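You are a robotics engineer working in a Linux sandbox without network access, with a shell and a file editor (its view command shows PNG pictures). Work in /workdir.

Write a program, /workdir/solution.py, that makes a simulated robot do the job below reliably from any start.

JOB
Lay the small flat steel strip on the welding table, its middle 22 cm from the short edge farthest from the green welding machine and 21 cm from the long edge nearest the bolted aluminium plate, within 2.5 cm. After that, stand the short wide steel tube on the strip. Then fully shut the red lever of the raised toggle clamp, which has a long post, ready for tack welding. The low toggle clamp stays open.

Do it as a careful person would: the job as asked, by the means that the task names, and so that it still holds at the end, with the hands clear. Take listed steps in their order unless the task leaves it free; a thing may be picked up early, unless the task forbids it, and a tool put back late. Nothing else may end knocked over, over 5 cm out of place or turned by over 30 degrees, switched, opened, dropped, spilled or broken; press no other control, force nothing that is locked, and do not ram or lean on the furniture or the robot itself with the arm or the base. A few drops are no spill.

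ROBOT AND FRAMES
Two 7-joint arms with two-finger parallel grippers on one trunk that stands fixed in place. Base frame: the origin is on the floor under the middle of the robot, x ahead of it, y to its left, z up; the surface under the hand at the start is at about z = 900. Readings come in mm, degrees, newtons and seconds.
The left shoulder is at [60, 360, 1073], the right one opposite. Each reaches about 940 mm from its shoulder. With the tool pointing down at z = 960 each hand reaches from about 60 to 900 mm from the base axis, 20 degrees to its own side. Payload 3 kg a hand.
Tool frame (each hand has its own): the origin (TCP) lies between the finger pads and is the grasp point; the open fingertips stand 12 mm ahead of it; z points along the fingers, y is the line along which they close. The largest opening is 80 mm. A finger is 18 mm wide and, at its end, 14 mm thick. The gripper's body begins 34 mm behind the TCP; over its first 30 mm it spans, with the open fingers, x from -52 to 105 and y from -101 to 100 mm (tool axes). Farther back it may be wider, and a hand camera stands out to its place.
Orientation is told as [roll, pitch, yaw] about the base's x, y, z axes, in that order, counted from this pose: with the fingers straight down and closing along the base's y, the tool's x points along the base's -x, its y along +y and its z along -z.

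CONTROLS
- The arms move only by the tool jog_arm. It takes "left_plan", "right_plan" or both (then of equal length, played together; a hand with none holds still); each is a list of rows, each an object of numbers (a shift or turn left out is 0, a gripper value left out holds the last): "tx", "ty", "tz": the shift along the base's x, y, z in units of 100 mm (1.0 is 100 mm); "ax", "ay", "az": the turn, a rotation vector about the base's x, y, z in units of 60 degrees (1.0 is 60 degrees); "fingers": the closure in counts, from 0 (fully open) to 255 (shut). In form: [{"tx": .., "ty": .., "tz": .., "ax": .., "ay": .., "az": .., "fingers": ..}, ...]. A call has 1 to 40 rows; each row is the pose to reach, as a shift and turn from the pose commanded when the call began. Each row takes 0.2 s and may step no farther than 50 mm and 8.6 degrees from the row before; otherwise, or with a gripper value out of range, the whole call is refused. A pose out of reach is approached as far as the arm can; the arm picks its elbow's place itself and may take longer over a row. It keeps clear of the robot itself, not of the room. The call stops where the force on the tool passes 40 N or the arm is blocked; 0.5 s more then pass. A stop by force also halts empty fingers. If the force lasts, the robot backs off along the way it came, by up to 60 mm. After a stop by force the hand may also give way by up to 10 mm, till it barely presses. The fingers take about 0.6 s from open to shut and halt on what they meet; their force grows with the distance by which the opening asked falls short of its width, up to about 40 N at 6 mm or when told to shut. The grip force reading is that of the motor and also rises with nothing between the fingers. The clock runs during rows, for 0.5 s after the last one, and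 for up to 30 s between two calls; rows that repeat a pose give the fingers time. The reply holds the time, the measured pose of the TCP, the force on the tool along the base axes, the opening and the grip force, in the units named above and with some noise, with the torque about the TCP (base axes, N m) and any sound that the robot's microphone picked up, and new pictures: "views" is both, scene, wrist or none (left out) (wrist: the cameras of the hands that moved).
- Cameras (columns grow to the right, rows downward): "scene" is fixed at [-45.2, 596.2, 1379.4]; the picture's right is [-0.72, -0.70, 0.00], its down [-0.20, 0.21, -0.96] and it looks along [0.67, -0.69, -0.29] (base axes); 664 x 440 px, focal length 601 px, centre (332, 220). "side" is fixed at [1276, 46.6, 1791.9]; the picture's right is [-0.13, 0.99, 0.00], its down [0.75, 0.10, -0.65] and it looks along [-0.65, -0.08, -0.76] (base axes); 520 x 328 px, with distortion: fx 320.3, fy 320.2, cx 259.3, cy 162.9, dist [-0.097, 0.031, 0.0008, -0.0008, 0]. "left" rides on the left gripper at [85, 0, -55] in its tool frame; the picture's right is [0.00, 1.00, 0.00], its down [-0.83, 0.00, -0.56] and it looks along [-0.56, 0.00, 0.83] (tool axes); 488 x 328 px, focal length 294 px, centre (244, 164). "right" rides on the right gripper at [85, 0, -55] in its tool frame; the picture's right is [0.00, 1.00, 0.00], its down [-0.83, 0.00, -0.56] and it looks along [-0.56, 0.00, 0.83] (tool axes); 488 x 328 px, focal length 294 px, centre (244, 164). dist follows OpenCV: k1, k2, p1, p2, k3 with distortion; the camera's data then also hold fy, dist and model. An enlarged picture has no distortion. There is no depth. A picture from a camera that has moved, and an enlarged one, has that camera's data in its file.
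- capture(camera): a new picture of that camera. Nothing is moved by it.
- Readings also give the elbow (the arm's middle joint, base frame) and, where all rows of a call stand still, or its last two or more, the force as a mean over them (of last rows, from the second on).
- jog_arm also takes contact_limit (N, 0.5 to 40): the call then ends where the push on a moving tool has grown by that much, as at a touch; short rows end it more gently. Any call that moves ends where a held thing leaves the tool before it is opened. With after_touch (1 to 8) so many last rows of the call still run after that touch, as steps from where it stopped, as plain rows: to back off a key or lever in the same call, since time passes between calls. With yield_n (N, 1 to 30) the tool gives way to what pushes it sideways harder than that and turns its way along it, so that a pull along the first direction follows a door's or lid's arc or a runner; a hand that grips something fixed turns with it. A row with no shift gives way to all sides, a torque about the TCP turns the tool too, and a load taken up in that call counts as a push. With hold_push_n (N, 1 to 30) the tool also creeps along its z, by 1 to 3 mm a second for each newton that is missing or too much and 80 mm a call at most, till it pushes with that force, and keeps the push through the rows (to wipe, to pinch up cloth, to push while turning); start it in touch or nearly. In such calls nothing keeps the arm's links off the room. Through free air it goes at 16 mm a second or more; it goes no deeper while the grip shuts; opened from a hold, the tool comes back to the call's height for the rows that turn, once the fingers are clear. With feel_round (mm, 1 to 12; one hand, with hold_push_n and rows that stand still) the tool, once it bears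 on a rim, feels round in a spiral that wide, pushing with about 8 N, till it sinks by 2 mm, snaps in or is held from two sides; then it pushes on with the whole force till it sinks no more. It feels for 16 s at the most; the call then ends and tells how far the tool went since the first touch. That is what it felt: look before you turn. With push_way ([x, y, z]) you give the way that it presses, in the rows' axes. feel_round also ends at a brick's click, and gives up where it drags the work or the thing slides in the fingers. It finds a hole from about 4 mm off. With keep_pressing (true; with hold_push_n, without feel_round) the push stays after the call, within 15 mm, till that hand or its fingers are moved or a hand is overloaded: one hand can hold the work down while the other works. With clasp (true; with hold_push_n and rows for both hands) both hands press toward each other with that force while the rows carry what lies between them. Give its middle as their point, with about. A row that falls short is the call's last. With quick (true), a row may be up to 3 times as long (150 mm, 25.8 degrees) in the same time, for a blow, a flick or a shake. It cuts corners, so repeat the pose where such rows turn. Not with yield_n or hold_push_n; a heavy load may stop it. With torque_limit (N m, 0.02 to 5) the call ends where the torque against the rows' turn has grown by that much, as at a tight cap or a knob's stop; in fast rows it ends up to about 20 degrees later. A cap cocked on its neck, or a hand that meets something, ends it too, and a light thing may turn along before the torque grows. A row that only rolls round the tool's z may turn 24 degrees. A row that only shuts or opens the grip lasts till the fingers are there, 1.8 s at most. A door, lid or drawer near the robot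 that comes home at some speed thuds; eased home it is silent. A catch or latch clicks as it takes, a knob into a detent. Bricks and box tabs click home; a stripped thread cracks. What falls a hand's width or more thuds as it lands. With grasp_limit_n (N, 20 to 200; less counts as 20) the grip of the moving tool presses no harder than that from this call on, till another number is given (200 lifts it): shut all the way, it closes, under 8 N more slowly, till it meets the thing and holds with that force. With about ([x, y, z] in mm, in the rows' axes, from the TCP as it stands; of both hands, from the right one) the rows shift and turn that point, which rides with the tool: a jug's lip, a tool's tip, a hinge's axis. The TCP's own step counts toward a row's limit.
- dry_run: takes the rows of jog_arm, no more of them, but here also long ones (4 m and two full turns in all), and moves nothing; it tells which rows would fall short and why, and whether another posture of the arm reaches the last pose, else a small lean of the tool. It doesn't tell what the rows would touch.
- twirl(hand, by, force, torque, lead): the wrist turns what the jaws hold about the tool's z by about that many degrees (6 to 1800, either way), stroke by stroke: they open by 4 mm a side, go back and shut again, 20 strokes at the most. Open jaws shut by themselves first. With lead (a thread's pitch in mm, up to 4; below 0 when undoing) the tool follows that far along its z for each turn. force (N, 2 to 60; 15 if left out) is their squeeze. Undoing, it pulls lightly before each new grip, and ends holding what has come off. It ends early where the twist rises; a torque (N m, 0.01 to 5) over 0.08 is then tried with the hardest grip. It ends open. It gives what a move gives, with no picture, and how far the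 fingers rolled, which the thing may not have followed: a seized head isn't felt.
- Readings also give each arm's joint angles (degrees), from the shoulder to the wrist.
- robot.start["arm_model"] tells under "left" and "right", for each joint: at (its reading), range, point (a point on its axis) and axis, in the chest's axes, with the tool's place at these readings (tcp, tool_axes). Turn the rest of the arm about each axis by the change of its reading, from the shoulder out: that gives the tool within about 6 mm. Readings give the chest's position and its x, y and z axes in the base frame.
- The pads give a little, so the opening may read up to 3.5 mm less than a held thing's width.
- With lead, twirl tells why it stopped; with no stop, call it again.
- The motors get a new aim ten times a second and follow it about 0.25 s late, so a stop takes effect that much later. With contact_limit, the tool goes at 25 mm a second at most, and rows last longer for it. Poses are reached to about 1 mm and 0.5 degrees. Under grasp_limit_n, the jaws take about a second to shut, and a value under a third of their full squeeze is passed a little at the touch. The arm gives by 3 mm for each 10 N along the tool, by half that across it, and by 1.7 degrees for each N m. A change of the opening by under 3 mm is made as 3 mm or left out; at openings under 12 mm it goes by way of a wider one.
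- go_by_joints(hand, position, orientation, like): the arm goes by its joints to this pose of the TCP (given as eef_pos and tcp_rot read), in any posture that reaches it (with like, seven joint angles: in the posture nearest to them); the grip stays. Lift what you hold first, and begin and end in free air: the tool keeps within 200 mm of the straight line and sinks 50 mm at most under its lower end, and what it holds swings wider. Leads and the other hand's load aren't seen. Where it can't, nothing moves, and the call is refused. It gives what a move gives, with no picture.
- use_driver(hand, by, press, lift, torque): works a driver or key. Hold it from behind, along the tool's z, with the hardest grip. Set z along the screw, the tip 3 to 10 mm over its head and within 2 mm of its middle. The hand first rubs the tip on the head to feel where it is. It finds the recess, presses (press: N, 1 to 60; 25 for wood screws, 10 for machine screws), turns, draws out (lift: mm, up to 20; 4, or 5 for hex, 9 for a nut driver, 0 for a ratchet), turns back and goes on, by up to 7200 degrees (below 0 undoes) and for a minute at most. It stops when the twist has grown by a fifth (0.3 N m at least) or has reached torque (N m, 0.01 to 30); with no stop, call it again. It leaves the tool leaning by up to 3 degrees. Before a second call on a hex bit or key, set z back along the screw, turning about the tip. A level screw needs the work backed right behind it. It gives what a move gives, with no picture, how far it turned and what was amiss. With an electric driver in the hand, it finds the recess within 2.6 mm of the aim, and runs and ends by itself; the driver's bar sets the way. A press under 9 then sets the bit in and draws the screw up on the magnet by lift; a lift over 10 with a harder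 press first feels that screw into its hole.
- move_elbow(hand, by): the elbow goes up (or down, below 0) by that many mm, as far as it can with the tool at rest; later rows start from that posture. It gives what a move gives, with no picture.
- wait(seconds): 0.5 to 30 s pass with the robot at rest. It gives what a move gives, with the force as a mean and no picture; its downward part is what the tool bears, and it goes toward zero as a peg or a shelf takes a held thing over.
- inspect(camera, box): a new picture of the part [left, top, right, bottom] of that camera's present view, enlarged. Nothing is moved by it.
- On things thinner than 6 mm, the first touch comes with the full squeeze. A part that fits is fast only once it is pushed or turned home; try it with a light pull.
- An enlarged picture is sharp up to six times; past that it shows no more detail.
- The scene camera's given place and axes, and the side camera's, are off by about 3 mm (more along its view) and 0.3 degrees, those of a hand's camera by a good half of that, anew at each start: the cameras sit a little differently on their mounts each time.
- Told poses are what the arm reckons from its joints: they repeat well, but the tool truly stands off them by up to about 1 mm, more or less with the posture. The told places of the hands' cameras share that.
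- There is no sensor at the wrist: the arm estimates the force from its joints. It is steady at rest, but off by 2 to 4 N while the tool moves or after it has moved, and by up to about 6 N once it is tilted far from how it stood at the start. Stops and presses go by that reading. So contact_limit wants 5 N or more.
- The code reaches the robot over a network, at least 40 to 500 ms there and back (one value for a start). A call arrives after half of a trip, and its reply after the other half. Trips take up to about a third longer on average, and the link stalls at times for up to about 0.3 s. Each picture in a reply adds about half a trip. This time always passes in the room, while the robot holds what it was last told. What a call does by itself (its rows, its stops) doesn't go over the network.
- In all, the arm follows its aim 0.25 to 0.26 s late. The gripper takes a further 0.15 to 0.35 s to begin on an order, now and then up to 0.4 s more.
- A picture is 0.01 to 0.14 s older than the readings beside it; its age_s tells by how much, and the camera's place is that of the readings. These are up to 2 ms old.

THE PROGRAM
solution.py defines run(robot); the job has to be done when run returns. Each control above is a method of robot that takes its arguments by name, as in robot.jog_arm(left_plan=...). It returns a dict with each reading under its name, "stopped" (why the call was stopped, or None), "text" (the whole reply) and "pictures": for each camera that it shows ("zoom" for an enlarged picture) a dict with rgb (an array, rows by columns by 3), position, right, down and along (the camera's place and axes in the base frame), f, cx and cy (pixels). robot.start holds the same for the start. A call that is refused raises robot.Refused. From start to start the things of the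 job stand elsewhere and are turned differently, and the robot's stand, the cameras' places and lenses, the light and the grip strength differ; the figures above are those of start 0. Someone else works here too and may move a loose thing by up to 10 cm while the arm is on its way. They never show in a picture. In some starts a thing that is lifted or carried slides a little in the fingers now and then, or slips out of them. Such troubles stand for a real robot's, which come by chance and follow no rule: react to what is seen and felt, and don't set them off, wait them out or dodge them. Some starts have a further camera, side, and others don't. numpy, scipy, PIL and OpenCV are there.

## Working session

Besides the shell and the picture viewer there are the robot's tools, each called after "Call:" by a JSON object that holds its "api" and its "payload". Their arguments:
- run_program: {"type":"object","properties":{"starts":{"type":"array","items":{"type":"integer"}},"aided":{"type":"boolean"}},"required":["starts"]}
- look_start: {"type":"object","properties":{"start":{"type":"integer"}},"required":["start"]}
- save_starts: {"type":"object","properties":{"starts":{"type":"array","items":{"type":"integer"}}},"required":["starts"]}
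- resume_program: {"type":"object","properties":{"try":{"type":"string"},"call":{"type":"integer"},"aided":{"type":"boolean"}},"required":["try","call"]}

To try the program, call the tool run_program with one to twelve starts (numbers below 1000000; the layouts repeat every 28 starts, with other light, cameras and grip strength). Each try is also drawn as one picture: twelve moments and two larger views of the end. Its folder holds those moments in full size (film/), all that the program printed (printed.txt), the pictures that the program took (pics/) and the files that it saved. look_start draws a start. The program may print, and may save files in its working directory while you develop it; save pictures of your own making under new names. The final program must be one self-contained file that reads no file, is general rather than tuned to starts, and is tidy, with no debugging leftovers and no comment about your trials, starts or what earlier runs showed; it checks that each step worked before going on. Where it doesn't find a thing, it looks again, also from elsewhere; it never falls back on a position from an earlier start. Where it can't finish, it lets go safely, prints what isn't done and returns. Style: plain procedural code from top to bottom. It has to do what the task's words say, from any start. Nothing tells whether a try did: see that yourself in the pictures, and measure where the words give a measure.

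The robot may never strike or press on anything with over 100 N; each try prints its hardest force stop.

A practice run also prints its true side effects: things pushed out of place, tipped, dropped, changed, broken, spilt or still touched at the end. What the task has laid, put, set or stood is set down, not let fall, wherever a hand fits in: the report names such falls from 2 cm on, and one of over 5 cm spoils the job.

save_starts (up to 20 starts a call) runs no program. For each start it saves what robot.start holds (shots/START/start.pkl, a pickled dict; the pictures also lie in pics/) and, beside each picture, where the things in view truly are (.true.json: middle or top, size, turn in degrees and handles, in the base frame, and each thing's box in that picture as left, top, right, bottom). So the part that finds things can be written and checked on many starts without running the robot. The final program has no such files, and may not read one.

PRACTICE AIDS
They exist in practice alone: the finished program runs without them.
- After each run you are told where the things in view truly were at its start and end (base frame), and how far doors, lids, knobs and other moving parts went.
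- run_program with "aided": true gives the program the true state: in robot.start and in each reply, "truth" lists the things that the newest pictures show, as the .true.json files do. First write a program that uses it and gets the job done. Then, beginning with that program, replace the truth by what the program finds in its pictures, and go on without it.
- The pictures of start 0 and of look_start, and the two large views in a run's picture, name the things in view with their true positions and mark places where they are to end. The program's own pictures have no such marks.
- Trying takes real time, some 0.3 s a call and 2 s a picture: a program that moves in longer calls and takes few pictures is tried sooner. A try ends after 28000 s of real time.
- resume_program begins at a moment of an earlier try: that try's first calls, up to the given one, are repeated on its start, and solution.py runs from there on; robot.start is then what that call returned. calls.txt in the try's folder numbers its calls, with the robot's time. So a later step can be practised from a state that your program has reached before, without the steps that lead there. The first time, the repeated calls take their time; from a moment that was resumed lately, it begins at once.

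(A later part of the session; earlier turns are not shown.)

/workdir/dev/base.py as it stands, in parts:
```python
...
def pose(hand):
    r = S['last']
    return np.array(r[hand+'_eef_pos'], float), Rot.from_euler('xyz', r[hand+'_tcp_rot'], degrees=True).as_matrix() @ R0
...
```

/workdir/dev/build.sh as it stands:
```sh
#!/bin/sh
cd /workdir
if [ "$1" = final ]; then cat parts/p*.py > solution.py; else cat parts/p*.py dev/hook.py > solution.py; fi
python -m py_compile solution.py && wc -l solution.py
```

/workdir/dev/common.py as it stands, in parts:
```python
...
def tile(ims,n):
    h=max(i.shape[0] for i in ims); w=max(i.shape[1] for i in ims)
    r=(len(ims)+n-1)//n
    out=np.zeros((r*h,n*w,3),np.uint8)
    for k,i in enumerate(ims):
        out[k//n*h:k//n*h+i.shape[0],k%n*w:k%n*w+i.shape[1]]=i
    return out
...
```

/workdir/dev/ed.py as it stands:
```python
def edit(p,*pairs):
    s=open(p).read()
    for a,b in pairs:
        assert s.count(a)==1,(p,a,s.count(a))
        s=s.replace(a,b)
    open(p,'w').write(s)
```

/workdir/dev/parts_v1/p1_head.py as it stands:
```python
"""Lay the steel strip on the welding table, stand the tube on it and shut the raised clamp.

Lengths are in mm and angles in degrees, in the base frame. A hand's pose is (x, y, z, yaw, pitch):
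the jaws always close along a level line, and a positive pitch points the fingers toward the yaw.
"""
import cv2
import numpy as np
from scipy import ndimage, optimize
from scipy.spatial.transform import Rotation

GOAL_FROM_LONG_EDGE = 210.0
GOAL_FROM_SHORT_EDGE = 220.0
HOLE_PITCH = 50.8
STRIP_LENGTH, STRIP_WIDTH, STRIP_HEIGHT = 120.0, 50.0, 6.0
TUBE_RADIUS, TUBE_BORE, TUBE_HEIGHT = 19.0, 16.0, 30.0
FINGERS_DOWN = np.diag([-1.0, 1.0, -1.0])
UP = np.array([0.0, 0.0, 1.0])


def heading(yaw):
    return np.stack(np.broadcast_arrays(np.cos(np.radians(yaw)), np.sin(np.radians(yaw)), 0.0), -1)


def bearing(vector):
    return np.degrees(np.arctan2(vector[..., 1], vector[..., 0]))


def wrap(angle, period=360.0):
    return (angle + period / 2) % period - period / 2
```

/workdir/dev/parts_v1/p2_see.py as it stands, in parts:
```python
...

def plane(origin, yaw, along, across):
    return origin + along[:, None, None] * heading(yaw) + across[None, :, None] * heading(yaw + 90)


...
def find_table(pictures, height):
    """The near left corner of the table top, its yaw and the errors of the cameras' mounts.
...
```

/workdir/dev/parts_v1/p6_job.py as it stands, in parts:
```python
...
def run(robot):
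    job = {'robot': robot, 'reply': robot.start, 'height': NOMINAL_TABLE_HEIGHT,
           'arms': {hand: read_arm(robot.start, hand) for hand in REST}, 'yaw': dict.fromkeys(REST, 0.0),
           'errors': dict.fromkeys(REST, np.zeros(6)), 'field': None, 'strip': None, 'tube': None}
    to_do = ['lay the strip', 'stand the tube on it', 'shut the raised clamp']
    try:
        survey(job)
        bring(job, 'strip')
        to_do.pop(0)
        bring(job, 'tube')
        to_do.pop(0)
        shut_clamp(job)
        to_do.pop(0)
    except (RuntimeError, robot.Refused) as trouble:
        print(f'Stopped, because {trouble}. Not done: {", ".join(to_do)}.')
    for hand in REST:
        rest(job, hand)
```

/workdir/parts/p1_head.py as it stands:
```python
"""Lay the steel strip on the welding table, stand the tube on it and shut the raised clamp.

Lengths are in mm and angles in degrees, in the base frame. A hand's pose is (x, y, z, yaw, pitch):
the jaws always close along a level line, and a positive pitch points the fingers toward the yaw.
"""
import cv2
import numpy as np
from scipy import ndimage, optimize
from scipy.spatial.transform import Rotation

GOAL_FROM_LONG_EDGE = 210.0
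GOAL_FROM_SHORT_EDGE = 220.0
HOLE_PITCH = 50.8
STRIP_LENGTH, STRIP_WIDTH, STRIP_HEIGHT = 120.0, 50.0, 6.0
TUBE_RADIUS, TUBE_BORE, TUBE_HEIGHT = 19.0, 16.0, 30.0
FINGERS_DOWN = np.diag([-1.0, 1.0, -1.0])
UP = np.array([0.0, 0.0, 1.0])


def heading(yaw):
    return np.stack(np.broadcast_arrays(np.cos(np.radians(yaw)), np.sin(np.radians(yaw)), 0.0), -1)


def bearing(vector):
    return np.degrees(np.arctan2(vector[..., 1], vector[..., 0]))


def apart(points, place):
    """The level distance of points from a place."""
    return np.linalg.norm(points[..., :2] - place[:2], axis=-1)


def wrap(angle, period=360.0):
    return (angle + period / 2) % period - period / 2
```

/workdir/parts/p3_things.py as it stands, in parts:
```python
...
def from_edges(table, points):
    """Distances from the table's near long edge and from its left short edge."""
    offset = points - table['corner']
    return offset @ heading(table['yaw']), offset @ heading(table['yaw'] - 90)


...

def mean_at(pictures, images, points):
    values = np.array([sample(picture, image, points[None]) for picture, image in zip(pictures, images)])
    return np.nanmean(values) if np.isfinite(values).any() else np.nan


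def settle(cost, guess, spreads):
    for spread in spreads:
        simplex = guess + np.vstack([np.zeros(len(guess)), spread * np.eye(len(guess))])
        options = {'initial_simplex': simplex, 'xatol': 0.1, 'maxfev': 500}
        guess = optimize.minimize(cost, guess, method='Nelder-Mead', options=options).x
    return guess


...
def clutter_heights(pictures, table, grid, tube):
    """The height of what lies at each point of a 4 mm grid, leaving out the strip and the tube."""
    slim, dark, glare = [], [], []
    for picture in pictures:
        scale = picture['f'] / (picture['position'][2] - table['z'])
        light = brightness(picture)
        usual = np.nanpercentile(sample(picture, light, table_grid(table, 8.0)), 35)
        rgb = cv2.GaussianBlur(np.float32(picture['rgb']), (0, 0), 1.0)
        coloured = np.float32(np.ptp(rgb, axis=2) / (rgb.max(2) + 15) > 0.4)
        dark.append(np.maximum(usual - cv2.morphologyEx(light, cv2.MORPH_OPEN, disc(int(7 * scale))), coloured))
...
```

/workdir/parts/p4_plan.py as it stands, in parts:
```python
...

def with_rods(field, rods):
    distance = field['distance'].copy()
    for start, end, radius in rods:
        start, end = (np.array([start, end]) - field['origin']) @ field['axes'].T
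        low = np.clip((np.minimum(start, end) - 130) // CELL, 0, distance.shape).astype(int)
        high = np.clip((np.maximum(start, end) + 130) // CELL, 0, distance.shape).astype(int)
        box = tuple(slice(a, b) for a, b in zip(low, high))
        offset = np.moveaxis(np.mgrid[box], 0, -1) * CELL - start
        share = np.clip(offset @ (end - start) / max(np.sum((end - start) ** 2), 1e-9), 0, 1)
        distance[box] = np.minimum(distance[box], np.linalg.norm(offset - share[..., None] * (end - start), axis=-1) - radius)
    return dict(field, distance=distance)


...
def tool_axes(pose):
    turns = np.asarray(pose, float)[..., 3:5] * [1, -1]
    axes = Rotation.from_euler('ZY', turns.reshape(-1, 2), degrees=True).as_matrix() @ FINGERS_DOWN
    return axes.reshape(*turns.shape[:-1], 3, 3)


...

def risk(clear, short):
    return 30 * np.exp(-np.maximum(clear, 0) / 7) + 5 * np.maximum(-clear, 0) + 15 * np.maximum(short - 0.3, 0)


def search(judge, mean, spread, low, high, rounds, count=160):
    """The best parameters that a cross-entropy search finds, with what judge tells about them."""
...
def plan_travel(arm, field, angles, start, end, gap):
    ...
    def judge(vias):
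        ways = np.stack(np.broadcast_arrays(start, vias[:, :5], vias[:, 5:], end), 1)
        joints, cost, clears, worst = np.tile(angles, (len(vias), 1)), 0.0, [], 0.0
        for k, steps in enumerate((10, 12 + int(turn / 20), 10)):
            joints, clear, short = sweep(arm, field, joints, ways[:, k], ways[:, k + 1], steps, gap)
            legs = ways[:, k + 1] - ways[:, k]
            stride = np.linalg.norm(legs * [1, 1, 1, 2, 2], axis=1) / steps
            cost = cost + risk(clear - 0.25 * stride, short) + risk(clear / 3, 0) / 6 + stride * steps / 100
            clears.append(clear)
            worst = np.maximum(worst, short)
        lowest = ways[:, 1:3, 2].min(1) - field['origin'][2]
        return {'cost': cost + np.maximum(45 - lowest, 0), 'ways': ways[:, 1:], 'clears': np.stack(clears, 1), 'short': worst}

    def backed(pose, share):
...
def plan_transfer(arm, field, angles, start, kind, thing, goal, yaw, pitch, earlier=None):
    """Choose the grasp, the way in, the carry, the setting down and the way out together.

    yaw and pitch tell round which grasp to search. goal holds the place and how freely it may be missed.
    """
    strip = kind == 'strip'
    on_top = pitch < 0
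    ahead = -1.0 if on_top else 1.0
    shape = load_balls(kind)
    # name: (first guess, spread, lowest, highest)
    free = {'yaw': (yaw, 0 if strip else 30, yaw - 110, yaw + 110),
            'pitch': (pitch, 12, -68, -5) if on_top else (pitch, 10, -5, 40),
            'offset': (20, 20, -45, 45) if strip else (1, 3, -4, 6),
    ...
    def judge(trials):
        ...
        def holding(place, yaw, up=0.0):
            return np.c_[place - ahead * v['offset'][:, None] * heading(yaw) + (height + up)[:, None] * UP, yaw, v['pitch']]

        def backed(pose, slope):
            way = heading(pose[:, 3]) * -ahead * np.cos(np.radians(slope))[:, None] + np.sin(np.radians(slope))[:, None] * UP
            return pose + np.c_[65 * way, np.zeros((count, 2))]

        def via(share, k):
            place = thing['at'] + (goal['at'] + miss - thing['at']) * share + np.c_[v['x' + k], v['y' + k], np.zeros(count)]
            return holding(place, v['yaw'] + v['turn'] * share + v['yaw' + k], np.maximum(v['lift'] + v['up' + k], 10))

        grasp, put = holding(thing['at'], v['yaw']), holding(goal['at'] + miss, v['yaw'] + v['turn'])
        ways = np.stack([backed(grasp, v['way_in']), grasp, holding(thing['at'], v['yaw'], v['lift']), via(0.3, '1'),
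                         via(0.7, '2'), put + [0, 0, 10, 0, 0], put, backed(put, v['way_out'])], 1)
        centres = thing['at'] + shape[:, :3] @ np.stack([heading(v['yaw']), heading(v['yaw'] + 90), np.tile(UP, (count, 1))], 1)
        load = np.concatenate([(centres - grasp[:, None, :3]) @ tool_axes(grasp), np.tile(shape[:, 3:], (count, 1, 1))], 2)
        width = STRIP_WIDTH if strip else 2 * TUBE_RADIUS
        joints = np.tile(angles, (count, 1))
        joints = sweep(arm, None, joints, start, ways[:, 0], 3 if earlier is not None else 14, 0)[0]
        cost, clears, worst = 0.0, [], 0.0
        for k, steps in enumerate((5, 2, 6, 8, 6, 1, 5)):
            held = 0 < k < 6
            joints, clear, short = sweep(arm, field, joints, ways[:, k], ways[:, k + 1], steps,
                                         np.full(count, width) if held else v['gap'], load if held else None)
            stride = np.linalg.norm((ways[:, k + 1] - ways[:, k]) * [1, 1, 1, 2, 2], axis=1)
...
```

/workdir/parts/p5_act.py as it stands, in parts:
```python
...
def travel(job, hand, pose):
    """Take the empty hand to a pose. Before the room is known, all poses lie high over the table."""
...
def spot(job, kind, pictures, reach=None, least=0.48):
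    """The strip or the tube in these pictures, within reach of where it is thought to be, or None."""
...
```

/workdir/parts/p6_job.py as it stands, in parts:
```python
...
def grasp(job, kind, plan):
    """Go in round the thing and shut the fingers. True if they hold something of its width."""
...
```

```bash
cd /workdir; cat parts/p5_act.py parts/p6_job.py
```

```text
# ---------------------------------------------------------------- moving and looking

# Viewpoints: (hand, from the long edge, from the short edge, height over the table, yaw, pitch).
VIEWS = [('left', -45, 160, 340, 27, 5), ('left', 65, -100, 350, -63, -5), ('left', -15, -120, 400, -50, -15),
         ('left', 305, -50, 330, -55, 0),
         ('right', 15, 390, 350, 0, -15), ('right', 200, 720, 340, 75, 0), ('right', 185, 500, 320, 90, -5),
         ('right', 345, 520, 300, 55, 0), ('right', 465, 450, 300, 185, -42), ('right', 425, 220, 310, 200, -45),
         ('right', 225, 310, 330, 195, -35)]
# Where the hands look for the table, and where they wait: (x, y, height over the table, yaw, pitch).
FIRST_VIEWS = [(400, 150, 430, 0, -20), (420, 290, 410, -50, -12), (350, 50, 430, 20, -30), (520, 150, 430, 0, -30)]
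REST = {'left': (380, 440, 400, 0, 0), 'right': (380, -440, 400, 0, 0)}
NOMINAL_TABLE_HEIGHT = 900.0


def read_arm(start, hand):
    """The arm's model, carried from the chest's axes into the base frame."""
    chest, axes = np.array(start['chest position'], float), np.array(start['chest axes'], float)
    model = {key: np.array(start['arm_model'][hand][key], float)
             for key in ('at', 'range', 'point', 'axis', 'tcp', 'tool_axes')}
    return dict(model, hand=hand, point=chest + model['point'] @ axes, axis=model['axis'] @ axes,
                tcp=chest + model['tcp'] @ axes, tool_axes=model['tool_axes'] @ axes)


def joints(job, hand):
    return np.array(job['reply'][hand + '_joint angles'], float)


def opening(job, hand):
    return job['reply'][hand + '_finger_gap']


def measured_axes(job, hand):
    return Rotation.from_euler('xyz', job['reply'][hand + '_tcp_rot'], degrees=True).as_matrix() @ FINGERS_DOWN


def pose_of(job, hand):
    axes = measured_axes(job, hand)
    yaw = job['yaw'][hand] + wrap(bearing(axes[:, 1]) - 90 - job['yaw'][hand])
    return np.array([*job['reply'][hand + '_eef_pos'], yaw, np.degrees(np.arctan2(axes[:, 2] @ heading(yaw), -axes[2, 2]))])


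def move(job, hand, ways, step=40.0, touch=None, smooth=False):
    """Go through these poses on straight lines. True if nothing stopped the hand."""
    path = [pose_of(job, hand)]
    for way in ways:
        change = way - path[-1]
        count = int(max(np.linalg.norm(change[:3]) / step, np.linalg.norm(change[3:]) / min(7.5, step / 3))) + 1
        path += list(np.linspace(path[-1], way, count + 1)[1:]) + ([] if smooth else [np.array(way, float)])
    for first in range(1, len(path), 40):
        poses = np.array(path[first:first + 40])
        here = pose_of(job, hand)
        turns = Rotation.from_matrix(tool_axes(poses) @ measured_axes(job, hand).T).as_rotvec(degrees=True)
        rows = [dict(zip(('tx', 'ty', 'tz', 'ax', 'ay', 'az'), row))
                for row in np.c_[(poses[:, :3] - here[:3]) / 100, turns / 60].tolist()]
        try:
            job['reply'] = job['robot'].jog_arm(**{hand + '_plan': rows}, **({'contact_limit': touch} if touch else {}))
        except job['robot'].Refused:
            return False
        nearest = np.linalg.norm(poses[:, :3] - job['reply'][hand + '_eef_pos'], axis=1)[::-1].argmin()
        job['yaw'][hand] = poses[::-1][nearest, 3]
        if job['reply']['stopped']:
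            return False
    return True


def set_opening(job, hand, gap):
    """Drive the fingers to this opening, or shut them at 0, and tell the opening reached."""
    rows = [{'fingers': round(255 * (1 - gap / 80))}] * 3
    job['reply'] = job['robot'].jog_arm(**{hand + '_plan': rows})
    return opening(job, hand)


def snap(job, hand):
    picture = dict(job['robot'].capture(camera=hand)['pictures'][hand], hand=hand, gap=opening(job, hand))
    for key in ('position', 'right', 'down', 'along'):
        picture[key] = np.array(picture[key], float)
    return remount(picture, job['errors'])


def obstacles(job, leave_out=None):
    """The distance field with the strip and the tube where they were last seen."""
    rods = []
    if job['tube'] and leave_out != 'tube':
        rods.append((job['tube']['at'] + 10 * UP, job['tube']['at'] + 16 * UP, TUBE_RADIUS + 2))
    return with_rods(job['field'], rods)


def follow(job, hand, ways, clears):
    """Go along planned legs: briskly where there is room, by feel where there is little."""
    for way, clear in zip(ways, clears):
        if not move(job, hand, [way], step=np.clip(clear, 15, 40), touch=10 if clear < 12 else None):
            return False
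    return True


def travel(job, hand, pose):
    """Take the empty hand to a pose. Before the room is known, all poses lie high over the table."""
    pose = np.array(pose, float)
    if np.abs(pose - pose_of(job, hand)).max() < 2:
        return True
    if job['field'] is None:
        return move(job, hand, [pose])
    field, here = obstacles(job), pose_of(job, hand)
    arm, angles, gap = job['arms'][hand], joints(job, hand), opening(job, hand)
    _, clear, short = sweep(arm, field, angles[None], here[None], pose[None], 40, gap)
    if clear[0] > 45 and short[0] < 1:
        return move(job, hand, [pose])
    plan = plan_travel(arm, field, angles, here, pose, gap)
    return plan['clears'].min() > -8 and plan['short'] < 10 and follow(job, hand, plan['ways'], plan['clears'])


def rest(job, hand):
    return travel(job, hand, REST[hand] + np.array([0, 0, job['height'], 0, 0]))


def take_turn(job, hand):
    """Send the other hand out of the way."""
    if not rest(job, 'left' if hand == 'right' else 'right'):
        raise RuntimeError('a hand could not get out of the way')


def view_pose(job, view):
    """A viewpoint as a pose, drawn in toward the shoulder until the arm reaches it with ease."""
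    hand, along, across, height, yaw, pitch = view
    table, arm = job['table'], job['arms'][hand]
    place = table['corner'] + along * heading(table['yaw']) + across * heading(table['yaw'] - 90) + height * UP
    outward = heading(bearing(place - arm['point'][0]))
    poses = np.array([[*(place - back * outward), table['yaw'] + yaw, pitch] for back in range(-20, 300, 10)])
    angles = np.tile(joints(job, hand), (len(poses), 1))
    short = sweep(arm, None, angles, pose_of(job, hand), poses, 25, 0)[2]
    return poses[min(np.argmax(short < 1) + 2, len(poses) - 1)]


def view_from(job, view):
    take_turn(job, view[0])
    travel(job, view[0], view_pose(job, view))
    return snap(job, view[0])


def spot(job, kind, pictures, reach=None, least=0.48):
    """The strip or the tube in these pictures, within reach of where it is thought to be, or None."""
    table, near = job['table'], job[kind]['at'] if reach else None
    if kind == 'strip':
        found = [find_strip(pictures, table, near, reach)]
    else:
        found = [find_tube(pictures, table, near, reach, lift) for lift in (0.0, STRIP_HEIGHT)]
        for tube, raised in zip(found, (False, True)):
            tube['score'] -= 0.15 * (raised != on_strip(job, tube['at'], 5))
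    return max((thing for thing in found if thing['score'] > least), key=lambda thing: thing['score'], default=None)


def still_there(job, kind, pictures):
    """Whether the pictures show the thing, partly hidden or not, where it is thought to be."""
    seen = spot(job, kind, pictures, 20, 0.28)
    return bool(seen) and apart(seen['at'], job[kind]['at']) < 10


def confirm(job, kind, picture):
    """Whether a close picture shows the thing where it is thought to be. If so, it refines that place."""
    seen = spot(job, kind, [picture], 30)
    if not seen or apart(seen['at'], job[kind]['at']) > 8:
        return False
    job[kind] = dict(seen, at=np.r_[(seen['at'] + job[kind]['at'])[:2] / 2, seen['at'][2]])
    return True


def on_strip(job, place, margin):
    """Whether a place lies over the strip, widened by this margin."""
    if not job['strip']:
        return False
    offset, yaw = place - job['strip']['at'], job['strip']['yaw']
    return bool(abs(offset @ heading(yaw)) < STRIP_LENGTH / 2 + margin
                and abs(offset @ heading(yaw + 90)) < STRIP_WIDTH / 2 + margin)


def look_for(job, kind):
    """Find the strip or the tube anew, from one viewpoint after another, the best placed first."""
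    near = job[kind]['at'] if job[kind] else None

    def off_centre(view):
        hand, along, across, height, yaw, pitch = view
        looks_at = np.array([along, across]) + (heading(yaw) * [1, -1, 0])[:2] * (
            (height + 70) * np.tan(np.radians(34 + pitch)) - 90)
        return 1000 * (hand == 'left') + (0 if near is None else np.linalg.norm(looks_at - from_edges(job['table'], near)))

    pictures = []
    for view in sorted(VIEWS, key=off_centre):
        pictures.append(view_from(job, view))
        found = spot(job, kind, pictures, 170 if job[kind] and len(pictures) < 4 else None) if len(pictures) > 1 else None
        if found:
            job[kind] = dict(found, seen_twice=near is not None and apart(found['at'], near) < 5)
            return
    raise RuntimeError(f'the {kind} was not found')


def survey(job):
    """Find the table, the clamps, the strip, the tube and what else is in the way."""
    take_turn(job, 'left')
    pictures = []
    for view in FIRST_VIEWS:
        travel(job, 'left', view + np.array([0, 0, job['height'], 0, 0]))
        pictures.append(snap(job, 'left'))
        job['table'] = find_table(pictures, job['height'])
        if job['table']:
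            break
    else:
        raise RuntimeError("the table's corner was not found")
    pictures += [view_from(job, view) for view in VIEWS]
    table = job['table'] = find_table(pictures, job['table']['z']) or job['table']
    job['errors'] = table['errors']
    pictures = [remount(picture, job['errors']) for picture in pictures]
    job['clamps'] = find_clamps(pictures, table)
    for shift in (40, -40):
        if len(job['clamps']) < 2:
            pictures += [view_from(job, (hand, along + shift, across - shift, *others))
                         for hand, along, across, *others in VIEWS if hand == 'left']
            job['clamps'] = find_clamps(pictures, table)
    if len(job['clamps']) < 2:
        raise RuntimeError('the two clamps were not found')
    for kind in ('strip', 'tube'):
        job[kind] = spot(job, kind, pictures)
        if not job[kind]:
            look_for(job, kind)
    job['field'] = room_field(pictures, table, job['tube'], job['clamps'])


# ---------------------------------------------------------------- the steps of the job

def strip_goal(job):
    corner, yaw = job['table']['corner'], job['table']['yaw']
    return corner + GOAL_FROM_LONG_EDGE * heading(yaw) + GOAL_FROM_SHORT_EDGE * heading(yaw - 90)


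def choose_transfer(job, kind, field, aside):
    """The best way to the thing's goal or, where that is tight, to a free spot from which to grasp again."""
    thing, other, table = job[kind], job['tube' if kind == 'strip' else 'strip'], job['table']
    target = strip_goal(job) if kind == 'strip' else other['at'] + STRIP_HEIGHT * UP
    direct = {'at': target, 'slack': 5, 'per_mm': 0.5, 'over': 0, 'shun': []}
    middle = {'at': strip_goal(job) + 150 * heading(table['yaw'] - 55), 'slack': 150, 'per_mm': 0.02, 'over': 0,
              'shun': [strip_goal(job), other['at']]}
    over_clamps = dict(middle, over=150)
    nearer = dict(middle, at=np.r_[thing['at'][:2], table['z']] - 70 * heading(bearing(thing['at'])), slack=80)
    options = [('right', direct, 0), ('right', middle, 12), ('left', middle, 20), ('left', over_clamps, 40),
               ('right', over_clamps, 40), ('left', nearer, 80), ('right', nearer, 80)]
    best = {'cost': np.inf}
    for _ in range(3):
        for hand, goal, extra in options[aside:]:
            arm = job['arms'][hand]
            for yaw, pitch in grasp_seeds(arm, kind, thing) if best['cost'] > extra + 12 else []:
                plan = plan_transfer(arm, field, joints(job, hand), pose_of(job, hand), kind, thing, goal, yaw, pitch)
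                best = min(best, dict(plan, cost=plan['cost'] + extra), key=lambda p: p['cost'])
        if best['clears'].min() > 4 and best['short'] < 1:
            break
    if best['clears'].min() < -12 or best['short'] > 6:
        raise RuntimeError(f'there is no clear way to the {kind}')
    return best


def lower_to(job, hand, pose):
    """Go down slowly to this pose, and a little past it, until the hand or its load touches."""
    move(job, hand, [pose + [0, 0, 3, 0, 0], pose - [0, 0, 8, 0, 0]], step=2, touch=6, smooth=True)
    return pose_of(job, hand)


def grasp(job, kind, plan):
    """Go in round the thing and shut the fingers. True if they hold something of its width."""
    hand, (above, pose) = plan['hand'], plan['ways'][:2]
    close = pose + (above - pose) * min(1.0, (16 if kind == 'strip' else 36) / max(above[2] - pose[2], 1))
    arrived = move(job, hand, [close], step=15, touch=10 if plan['clears'][0] < 15 else None)
    if arrived and kind == 'strip':
        touched = lower_to(job, hand, pose)
        arrived = touched[2] < pose[2] + 4
        if arrived:
            move(job, hand, [touched + [0, 0, 0.8, 0, 0]])
    elif arrived:
        arrived = move(job, hand, [pose], step=3, touch=8) or np.linalg.norm((pose_of(job, hand) - pose)[:3]) < 4
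    width = STRIP_WIDTH if kind == 'strip' else 2 * TUBE_RADIUS
    return arrived and abs(set_opening(job, hand, 0) - (width - 2)) < 5


def carry(job, plan):
    """Carry what is held along the plan and set it down; where the way is blocked, take it back.

    Tells the pose to withdraw to, or None if the thing slipped out.
    """
    hand, held = plan['hand'], opening(job, plan['hand'])
    ways = plan['ways'] + [0, 0, np.clip(pose_of(job, hand)[2] - plan['ways'][1][2], -4, 4), 0, 0]
    for k in range(2, 6):
        clear = plan['clears'][k - 1]
        going = move(job, hand, [ways[k]], step=np.clip(clear, 12, 20), touch=10 if clear < 10 else None)
        if opening(job, hand) < held - 6 or 'held thing' in (job['reply']['stopped'] or ''):
            return None
        if not going:
            move(job, hand, ways[k - 1:1:-1], step=12)
            lower_to(job, hand, ways[1])
            return ways[0]
    lower_to(job, hand, ways[6])
    return ways[7]


def transfer(job, kind, aside):
    """One try at picking the thing up and setting it down. True if it was seen where it was left."""
    field = obstacles(job, leave_out=kind)
    plan = choose_transfer(job, kind, field, aside)
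    hand = plan['hand']
    take_turn(job, hand)
    if not travel(job, hand, plan['ways'][0]):
        return False
    set_opening(job, hand, plan['gap'])
    expected = job[kind]
    if not confirm(job, kind, snap(job, hand)) and not expected.get('seen_twice'):
        return False
    seen = job[kind]
    turned = wrap(seen['yaw'] - expected['yaw'], 180.0)
    if abs(turned) > 6:
        return False
    plan = plan_transfer(job['arms'][hand], field, joints(job, hand), pose_of(job, hand), kind, seen, plan['goal'],
                         plan['values'][0] + turned, plan['values'][1], plan['values'])
    move(job, hand, [plan['ways'][0]], step=15)
    way_out = plan['ways'][0]
    if grasp(job, kind, plan):
        in_hand = (seen['at'] - plan['ways'][1][:3]) @ tool_axes(plan['ways'][1])
        way_out = carry(job, plan)
        job[kind] = {'at': pose_of(job, hand)[:3] + measured_axes(job, hand) @ in_hand, 'yaw': seen['yaw']}
    set_opening(job, hand, plan['gap'])
    if way_out is None:
        return False
    move(job, hand, [way_out], step=12, touch=10 if plan['clears'][6] < 12 else None)
    set_opening(job, hand, 80)
    picture = snap(job, hand)
    if kind == 'tube' and not plan['goal']['shun'] and not still_there(job, 'strip', [picture]):
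        look_for(job, 'strip')
    return confirm(job, kind, picture)


def arrange(job):
    """Move the strip and then the tube until both are seen in their places."""
    for _ in range(16):
        strip, tube = job['strip']['at'], job['tube']['at']
        stacked = on_strip(job, tube, -14) and apart(tube, strip) < 16
        if apart(strip, strip_goal(job)) > (20 if stacked else 12):
            aside = bool(on_strip(job, tube, 35) or apart(tube, strip_goal(job)) < 110)
            job['done'], kind = 0, 'tube' if aside else 'strip'
        elif not stacked:
            job['done'], kind, aside = 1, 'tube', False
        else:
            job['done'] = 2
            return
        if not transfer(job, kind, aside):
            look_for(job, kind)
    raise RuntimeError(f'the {kind} could not be put in its place')


# The fingertips' way (backward, up) in the clamp's frame: down before the lever, then round with it.
LEVER_WAY = [(-28, 245), (-28, 155), (5, 155), (20, 153), (35, 150), (50, 143), (65, 133), (78, 121), (88, 108),
             (95, 95), (99, 85), (101, 77), (102, 71), (102, 54)]
LEVER_SHUT_HEIGHT = 63.0


def push_lever(job):
    """Push the raised clamp's lever over with shut fingers. True if it came down to its stop."""
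    clamp = job['clamps'][0]
    ways = np.c_[in_clamp(clamp, LEVER_WAY), np.tile([wrap(clamp['yaw'] - 180), 0], (len(LEVER_WAY), 1))]
    take_turn(job, 'left')
    if not travel(job, 'left', ways[0]):
        return False
    set_opening(job, 'left', 0)
    down = move(job, 'left', ways[1:2], step=15) and move(job, 'left', ways[2:-1], step=5, touch=20, smooth=True)
    if down:
        move(job, 'left', ways[-1:], step=2, touch=9, smooth=True)
    end = pose_of(job, 'left')
    move(job, 'left', [np.r_[end[:2], ways[0][2], end[3:]]], step=20)
    set_opening(job, 'left', 80)
    return down and end[2] - clamp['pivot'][2] < LEVER_SHUT_HEIGHT + 4


def lever_stands(pictures, clamp):
    lever = in_clamp(clamp, lattice((clamp['lever'] + 2,), np.linspace(115, 170, 8), (-3, 3)))
    return mean_at(pictures, [redness(picture) for picture in pictures], lever) > 0.4


def shut_clamp(job):
    """Shut the raised clamp, and see that its lever lies flat and that the rest is as it should be."""
    for _ in range(3):
        at_stop = push_lever(job)
        pictures = [view_from(job, view) for view in VIEWS[1::-1]]
        if lever_stands(pictures, job['clamps'][0]):
            job['clamps'][0] = fit_clamp(pictures, job['clamps'][0])
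        elif at_stop:
            break
    else:
        raise RuntimeError("the raised clamp's lever did not come down to its stop")
    if not (still_there(job, 'strip', pictures) and still_there(job, 'tube', pictures)):
        print('The clamp is shut, but the strip and the tube were not both seen under it.')
    if fit_clamp(pictures, job['clamps'][1])['lever'] > job['clamps'][1]['lever'] + 7:
        print('The low clamp is no longer fully open.')


def run(robot):
    job = {'robot': robot, 'reply': robot.start, 'height': NOMINAL_TABLE_HEIGHT, 'done': 0,
           'arms': {hand: read_arm(robot.start, hand) for hand in REST}, 'yaw': dict.fromkeys(REST, 0.0),
           'errors': dict.fromkeys(REST, np.zeros(6)), 'field': None, 'strip': None, 'tube': None}
    try:
        survey(job)
        arrange(job)
        shut_clamp(job)
    except RuntimeError as trouble:
        steps = ['lay the strip', 'stand the tube on it', 'shut the raised clamp']
        print(f'Stopped, because {trouble}. Not done: {", ".join(steps[job["done"]:])}.')
    for hand in REST:
        rest(job, hand)
```

```bash
cd /workdir; cat dev/ed.py; cat dev/hook.py; awk 'length>120 {print FILENAME":"FNR": "length}' parts/*.py; python -m pyflakes --version; grep -n "height'\]" parts/*.py dev/*.py | head -20
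```

```text
def edit(p,*pairs):
    s=open(p).read()
    for a,b in pairs:
        assert s.count(a)==1,(p,a,s.count(a))
        s=s.replace(a,b)
    open(p,'w').write(s)


# ======== development logging
import pickle as _pk, time as _tm, warnings as _w
np.set_printoptions(linewidth=200, suppress=True, precision=1)
_J = {}; _F = open('log.txt', 'w')
def _t():
    return '[%.0f]' % _J['job']['reply']['time'] if 'job' in _J else ''
def _wrap(name, tell):
    f = globals()[name]
    def g(*a, **k):
        if a and isinstance(a[0], dict) and 'robot' in a[0]: _J['job'] = a[0]
        r = f(*a, **k)
        s = tell(r, *a, **k)
        if s: print(_t(), name, s, file=_F, flush=True)
        return r
    globals()[name] = g
def _mv(r, job, hand, ways, step=40., touch=None, smooth=False):
    if not len(ways): return
    e = pose_of(job, hand) - ways[-1]
    if not r or np.abs(e).max() > 2.5:
        return f"{hand} to {np.array(ways[-1])} err {e} F {job['reply'][hand+'_ft_force']} gap {opening(job,hand)} touch {touch} {(job['reply']['stopped'] or '')[:60]}"
_wrap('move', _mv)
_wrap('spot', lambda r, job, kind, pics, *a: f"{kind} n={len(pics)} " + (f"{r['at']} yaw {r['yaw']:.1f} score {r['score']:.2f}" if r else 'None'))
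_pl = lambda p: f"{p['hand']} goal={p['goal']['slack']},{p['goal']['over']} cost {p['cost']:.0f} clr {p['clears'].round()} short {p['short']:.1f} {p['values'][:11].round()}"
_wrap('choose_transfer', lambda r, *a: _pl(r))
_wrap('plan_travel', lambda r, *a: f"clr {r['clears'].round()} short {r['short']:.1f}" if r['clears'].min() < 20 or r['short'] > 1 else '')
_wrap('grasp', lambda r, job, kind, plan: f"{r} gap {opening(job, plan['hand'])} at {pose_of(job, plan['hand'])} clr {plan['clears'].round()}")
_wrap('carry', lambda r, job, plan: f"{r is not None} gap {opening(job, plan['hand'])} at {pose_of(job, plan['hand'])}")
_wrap('still_there', lambda r, job, kind, p: '' if r else kind + ' NO')
_wrap('push_lever', lambda r, job: str(r))
_wrap('lever_stands', lambda r, *a: str(r))
_wrap('survey', lambda r, job: f"corner {job['table']['corner']} goal {strip_goal(job)} clamps {[(c['pivot'], round(float(c['yaw']),1), round(float(c['lever']),1), round(float(c['misfit']),2)) for c in job['clamps']]}".replace('array', ''))
_PICS = []
_wrap('snap', lambda r, job, hand: _PICS.append(dict(r, pose=pose_of(job, hand), q=joints(job, hand), time=job['reply']['time'])))
_run = run
def run(robot):
    t0 = _tm.process_time()
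    try:
        _run(robot)
    finally:
        job = _J['job']
        _pk.dump(dict(pics=_PICS, job={k: v for k, v in job.items() if k not in ('robot', 'field', 'reply')}), open('log.pkl', 'wb'))
        print('cpu %.0f' % (_tm.process_time() - t0), _t())
parts/p4_plan.py:27: 126
parts/p4_plan.py:145: 126
parts/p4_plan.py:212: 124
parts/p4_plan.py:215: 125
parts/p4_plan.py:219: 124
parts/p4_plan.py:225: 128
parts/p4_plan.py:226: 123
parts/p5_act.py:40: 124
parts/p5_act.py:185: 123
parts/p5_act.py:190: 122
parts/p4_plan.py:208:        height = 12 * np.cos(tilt) + 9 * np.sin(tilt) + 1 if strip else v['height']
parts/p5_act.py:114:    return travel(job, hand, REST[hand] + np.array([0, 0, job['height'], 0, 0]))
parts/p5_act.py:202:        travel(job, 'left', view + np.array([0, 0, job['height'], 0, 0]))
parts/p5_act.py:204:        job['table'] = find_table(pictures, job['height'])
python3.13: No module named pyflakes
```

```bash
cd /workdir; cp -r parts dev/parts_v2; ls dev; ls runs | tail -30; cat dev/lg.sh
```

```text
base.py
build.sh
common.py
e1.py
e2.py
e3.py
e4.py
e5.py
e6.py
ed.py
geo.py
hook.py
ikt.py
inject.py
kin.py
lg.sh
ov.py
parts_v1
parts_v2
prep.py
t1.py
t10.py
t11.py
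t12.py
t13.py
t14.py
t15.py
t16.py
t17.py
t18.py
t19.py
t2.py
t20.py
t21.py
t22.py
t3.py
t4.py
t5.py
t6.py
t7.py
t8.py
t9.py
tt.py
v1.py
v2.py
v3.py
v4.py
015_start12
015_start15
015_start16
015_start19
015_start7
015_start8
015_start9
016_start20
016_start22
016_start23
016_start25
016_start26
016_start27
016_start7
017_start1013
017_start10735
017_start2028
017_start3057
017_start4110
017_start5203
017_start6321
017_start7458
017_start8599
017_start9676
018_start11
018_start23
018_start3
019_start11
019_start23
019_start3
#!/bin/sh
# brief log: leaves out the routine lines
for d in "$@"; do echo "== $d"; grep -v -E 'survey|n=12|touch 6 stopped in row [0-9]+ \(right hand\): the force on the tool ch|touch 6 stopped in row [0-9]+ \(left hand\): the force on the tool ch|touch 9 stopped|carry True|lever_stands False|push_lever True|grasp True|n=13|n=2 .* score 0.[3-6]|goal=5,0 cost [12][0-9] |spot .* n=1 \[' $d/log.txt | cut -c1-210; done
```

```bash
cd /workdir; cat > /tmp/tidy.py <<'EOF'
import sys; sys.path.insert(0,'dev')
from ed import edit
edit('parts/p1_head.py',
 ("HOLE_PITCH = 50.8\n", "NOMINAL_TABLE_HEIGHT = 900.0\nHOLE_PITCH = 50.8\n"),
 ("def heading(yaw):\n", "def heading(yaw):\n    \"\"\"The level unit vector, or vectors, at this yaw.\"\"\"\n"),
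)
edit('parts/p2_see.py',
 ("def plane(origin, yaw, along, across):\n", "def plane(origin, yaw, along, across):\n    \"\"\"A level grid of points, turned by yaw.\"\"\"\n"),
)
edit('parts/p3_things.py',
 ("def mean_at(pictures, images, points):\n", "def mean_at(pictures, images, points):\n    \"\"\"The mean value of the images at these points, over all pictures that show them.\"\"\"\n"),
 ("def settle(cost, guess, spreads):\n", "def settle(cost, guess, spreads):\n    \"\"\"The nearest minimum of a cost, searched for with each of these first steps in turn.\"\"\"\n"),
 ('''    """The height of what lies at each point of a 4 mm grid, leaving out the strip and the tube."""''',
  '''    """The height of the leads, boxes, cones and plate at each point of a 4 mm grid."""'''),
)
edit('parts/p4_plan.py',
 ("def with_rods(field, rods):\n", "def with_rods(field, rods):\n    \"\"\"The distance field with further obstacles (from, to, radius) in it.\"\"\"\n"),
 ("""        distance[box] = np.minimum(distance[box], np.linalg.norm(offset - share[..., None] * (end - start), axis=-1) - radius)
""", """        from_axis = np.linalg.norm(offset - share[..., None] * (end - start), axis=-1)
        distance[box] = np.minimum(distance[box], from_axis - radius)
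"""),
 ("def risk(clear, short):\n", "def risk(clear, short):\n    \"\"\"The cost of passing obstacles with this clearance and of falling this far short of a pose.\"\"\"\n"),
 ("""        lowest = ways[:, 1:3, 2].min(1) - field['origin'][2]
        return {'cost': cost + np.maximum(45 - lowest, 0), 'ways': ways[:, 1:], 'clears': np.stack(clears, 1), 'short': worst}
""", """        cost += np.maximum(field['origin'][2] + 45 - ways[:, 1:3, 2].min(1), 0)
        return {'cost': cost, 'ways': ways[:, 1:], 'clears': np.stack(clears, 1), 'short': worst}
"""),
 ("""    yaw and pitch tell round which grasp to search. goal holds the place and how freely it may be missed.
""", """    yaw and pitch tell round which grasp to search; earlier holds the values of a plan that is only to be refined.
    goal holds the place ('at'), how far it may be missed ('slack') and at what cost ('per_mm'), how high to
    carry ('over') and, for a spot on the way, the places to keep away from ('shun').
"""),
 ("""            return np.c_[place - ahead * v['offset'][:, None] * heading(yaw) + (height + up)[:, None] * UP, yaw, v['pitch']]

        def backed(pose, slope):
            way = heading(pose[:, 3]) * -ahead * np.cos(np.radians(slope))[:, None] + np.sin(np.radians(slope))[:, None] * UP
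            return pose + np.c_[65 * way, np.zeros((count, 2))]

        def via(share, k):
            place = thing['at'] + (goal['at'] + miss - thing['at']) * share + np.c_[v['x' + k], v['y' + k], np.zeros(count)]
            return holding(place, v['yaw'] + v['turn'] * share + v['yaw' + k], np.maximum(v['lift'] + v['up' + k], 10))
""", """            tcp = place - ahead * v['offset'][:, None] * heading(yaw) + (height + up)[:, None] * UP
            return np.c_[tcp, yaw, v['pitch']]

        def backed(pose, slope):
            slope = np.radians(slope)[:, None]
            way = np.sin(slope) * UP - ahead * np.cos(slope) * heading(pose[:, 3])
            return pose + np.c_[65 * way, np.zeros((count, 2))]

        def via(share, k):
            detour = np.c_[v['x' + k], v['y' + k], np.zeros(count)]
            place = thing['at'] + (goal['at'] + miss - thing['at']) * share + detour
            return holding(place, v['yaw'] + v['turn'] * share + v['yaw' + k], np.maximum(v['lift'] + v['up' + k], 10))
"""),
 ("""        centres = thing['at'] + shape[:, :3] @ np.stack([heading(v['yaw']), heading(v['yaw'] + 90), np.tile(UP, (count, 1))], 1)
        load = np.concatenate([(centres - grasp[:, None, :3]) @ tool_axes(grasp), np.tile(shape[:, 3:], (count, 1, 1))], 2)
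""", """        level = np.stack([heading(v['yaw']), heading(v['yaw'] + 90), np.tile(UP, (count, 1))], 1)
        centres = (thing['at'] + shape[:, :3] @ level - grasp[:, None, :3]) @ tool_axes(grasp)
        load = np.concatenate([centres, np.tile(shape[:, 3:], (count, 1, 1))], 2)
"""),
)
edit('parts/p5_act.py',
 ("""# Where the hands look for the table, and where they wait: (x, y, height over the table, yaw, pitch).
FIRST_VIEWS = [(400, 150, 430, 0, -20), (420, 290, 410, -50, -12), (350, 50, 430, 20, -30), (520, 150, 430, 0, -30)]
REST = {'left': (380, 440, 400, 0, 0), 'right': (380, -440, 400, 0, 0)}
NOMINAL_TABLE_HEIGHT = 900.0
""", """# The poses from which the left hand looks for the table, and those in which the hands wait.
FIRST_VIEWS = [(400, 150, 1330, 0, -20), (420, 290, 1310, -50, -12), (350, 50, 1330, 20, -30), (520, 150, 1330, 0, -30)]
REST = {'left': (380, 440, 1300, 0, 0), 'right': (380, -440, 1300, 0, 0)}
"""),
 ("""    return np.array([*job['reply'][hand + '_eef_pos'], yaw, np.degrees(np.arctan2(axes[:, 2] @ heading(yaw), -axes[2, 2]))])
""", """    pitch = np.degrees(np.arctan2(axes[:, 2] @ heading(yaw), -axes[2, 2]))
    return np.array([*job['reply'][hand + '_eef_pos'], yaw, pitch])
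"""),
 ("def pose_of(job, hand):\n", "def pose_of(job, hand):\n    \"\"\"The hand's measured pose; its yaw counts whole turns.\"\"\"\n"),
 ("""def rest(job, hand):
    return travel(job, hand, REST[hand] + np.array([0, 0, job['height'], 0, 0]))


def take_turn(job, hand):
    \"\"\"Send the other hand out of the way.\"\"\"
    if not rest(job, 'left' if hand == 'right' else 'right'):
""", """def take_turn(job, hand):
    \"\"\"Send the other hand out of the way.\"\"\"
    other = 'left' if hand == 'right' else 'right'
    if not travel(job, other, REST[other]):
"""),
 ("""        looks_at = np.array([along, across]) + (heading(yaw) * [1, -1, 0])[:2] * (
            (height + 70) * np.tan(np.radians(34 + pitch)) - 90)
        return 1000 * (hand == 'left') + (0 if near is None else np.linalg.norm(looks_at - from_edges(job['table'], near)))
""", """        ahead = (height + 70) * np.tan(np.radians(34 + pitch)) - 90
        looks_at = np.array([along, across]) + ahead * heading(-yaw)[:2]
        off = 0 if near is None else np.linalg.norm(looks_at - from_edges(job['table'], near))
        return off + 1000 * (hand == 'left')
"""),
 ("""        found = spot(job, kind, pictures, 170 if job[kind] and len(pictures) < 4 else None) if len(pictures) > 1 else None
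        if found:
""", """        if len(pictures) < 2:
            continue
        found = spot(job, kind, pictures, 170 if job[kind] and len(pictures) < 4 else None)
        if not found and job[kind] and len(pictures) > 2:
            found = spot(job, kind, pictures, 60, 0.36)
        if found:
"""),
 ("""        travel(job, 'left', view + np.array([0, 0, job['height'], 0, 0]))
        pictures.append(snap(job, 'left'))
        job['table'] = find_table(pictures, job['height'])
""", """        travel(job, 'left', view)
        pictures.append(snap(job, 'left'))
        job['table'] = find_table(pictures, NOMINAL_TABLE_HEIGHT)
"""),
 ("def view_from(job, view):\n", "def view_from(job, view):\n    \"\"\"Go to a viewpoint and take a picture there.\"\"\"\n"),
 ("def snap(job, hand):\n", "def snap(job, hand):\n    \"\"\"A picture from this hand's camera, corrected for the error of its mount.\"\"\"\n"),
)
edit('parts/p6_job.py',
 ("""    job = {'robot': robot, 'reply': robot.start, 'height': NOMINAL_TABLE_HEIGHT, 'done': 0,
""", """    job = {'robot': robot, 'reply': robot.start, 'done': 0,
"""),
 ("    except RuntimeError as trouble:\n", "    except (RuntimeError, robot.Refused) as trouble:\n"),
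 ("""    for hand in REST:
        rest(job, hand)""", """    for hand, pose in REST.items():
        travel(job, hand, pose)"""),
 ("def lever_stands(pictures, clamp):\n", "def lever_stands(pictures, clamp):\n    \"\"\"Whether the pictures still show red where the clamp's open lever stood.\"\"\"\n"),
)
EOF
python /tmp/tidy.py; sed -n 1,8p parts/p4_plan.py | cat -A | head; tail -c 200 parts/p3_things.py | cat -A | tail -3; dev/build.sh; awk 'length>120 {print FILENAME":"FNR": "length}' parts/*.py
python - <<'EOF'
import ast,re
s=''.join(open(f'/workdir/parts/{n}').read() for n in sorted(__import__('os').listdir('/workdir/parts')) if n.endswith('.py'))
t=ast.parse(s)
for n in t.body:
    names=[]
    if isinstance(n,ast.FunctionDef): names=[n.name]
    elif isinstance(n,ast.Assign): names=[x.id for tt in n.targets for x in ast.walk(tt) if isinstance(x,ast.Name)]
    for nm in names:
        c=len(re.findall(r'\b'+nm+r'\b',s))
        if c<2: print('unused',nm)
for f in [n for n in ast.walk(t) if isinstance(n,ast.FunctionDef)]:
    st={x.id for x in ast.walk(f) if isinstance(x,ast.Name) and isinstance(x.ctx,ast.Store)}|{a.arg for a in f.args.args}
    ld={x.id for x in ast.walk(f) if isinstance(x,ast.Name) and isinstance(x.ctx,ast.Load)}
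    if st-ld-{'_'}: print(f.name,st-ld)
EOF
```

```text
$
CELL = 4.0$
RANDOM = np.random.default_rng(0)$
$
$
def room_field(pictures, table, tube, clamps):$
    """The distance to the nearest obstacle, for cells over and round the table."""$
    grid = table_grid(table, CELL, 200.0)$
    plate = filled_blobs(opened((blue | white) & elsewhere, 9), 1500)$
    return np.maximum(top, 12 * ndimage.binary_dilation(plate) + 12 * ndimage.binary_erosion(plate, iterations=3))$
$
1140 solution.py
```

```bash
cd /workdir; python - <<'EOF'
import sys; sys.path.insert(0,'dev')
from ed import edit
edit('parts/p4_plan.py',("\nCELL = 4.0\nRANDOM = np.random.default_rng(0)\n\n\ndef room_field","\ndef room_field"))
edit('parts/p1_head.py',("UP = np.array([0.0, 0.0, 1.0])\n","UP = np.array([0.0, 0.0, 1.0])\nCELL = 4.0\nRANDOM = np.random.default_rng(0)\n"))
print([l+28*k for l,k in zip((7,9,17,18,21,24,1,0,13,14,8,12),range(500,5000,371))])
EOF
dev/build.sh; grep -n -B4 -A3 "^def room_field" solution.py
```

```text
[14007, 24397, 34793, 45182, 55573, 65964, 76329, 86716, 97117, 107506, 117888, 128280]
1138 solution.py
407-    plate = filled_blobs(opened((blue | white) & elsewhere, 9), 1500)
408-    return np.maximum(top, 12 * ndimage.binary_dilation(plate) + 12 * ndimage.binary_erosion(plate, iterations=3))
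409-
410-
411:def room_field(pictures, table, tube, clamps):
412-    """The distance to the nearest obstacle, for cells over and round the table."""
413-    grid = table_grid(table, CELL, 200.0)
414-    heights = np.arange(0.0, 360.0, CELL)
```

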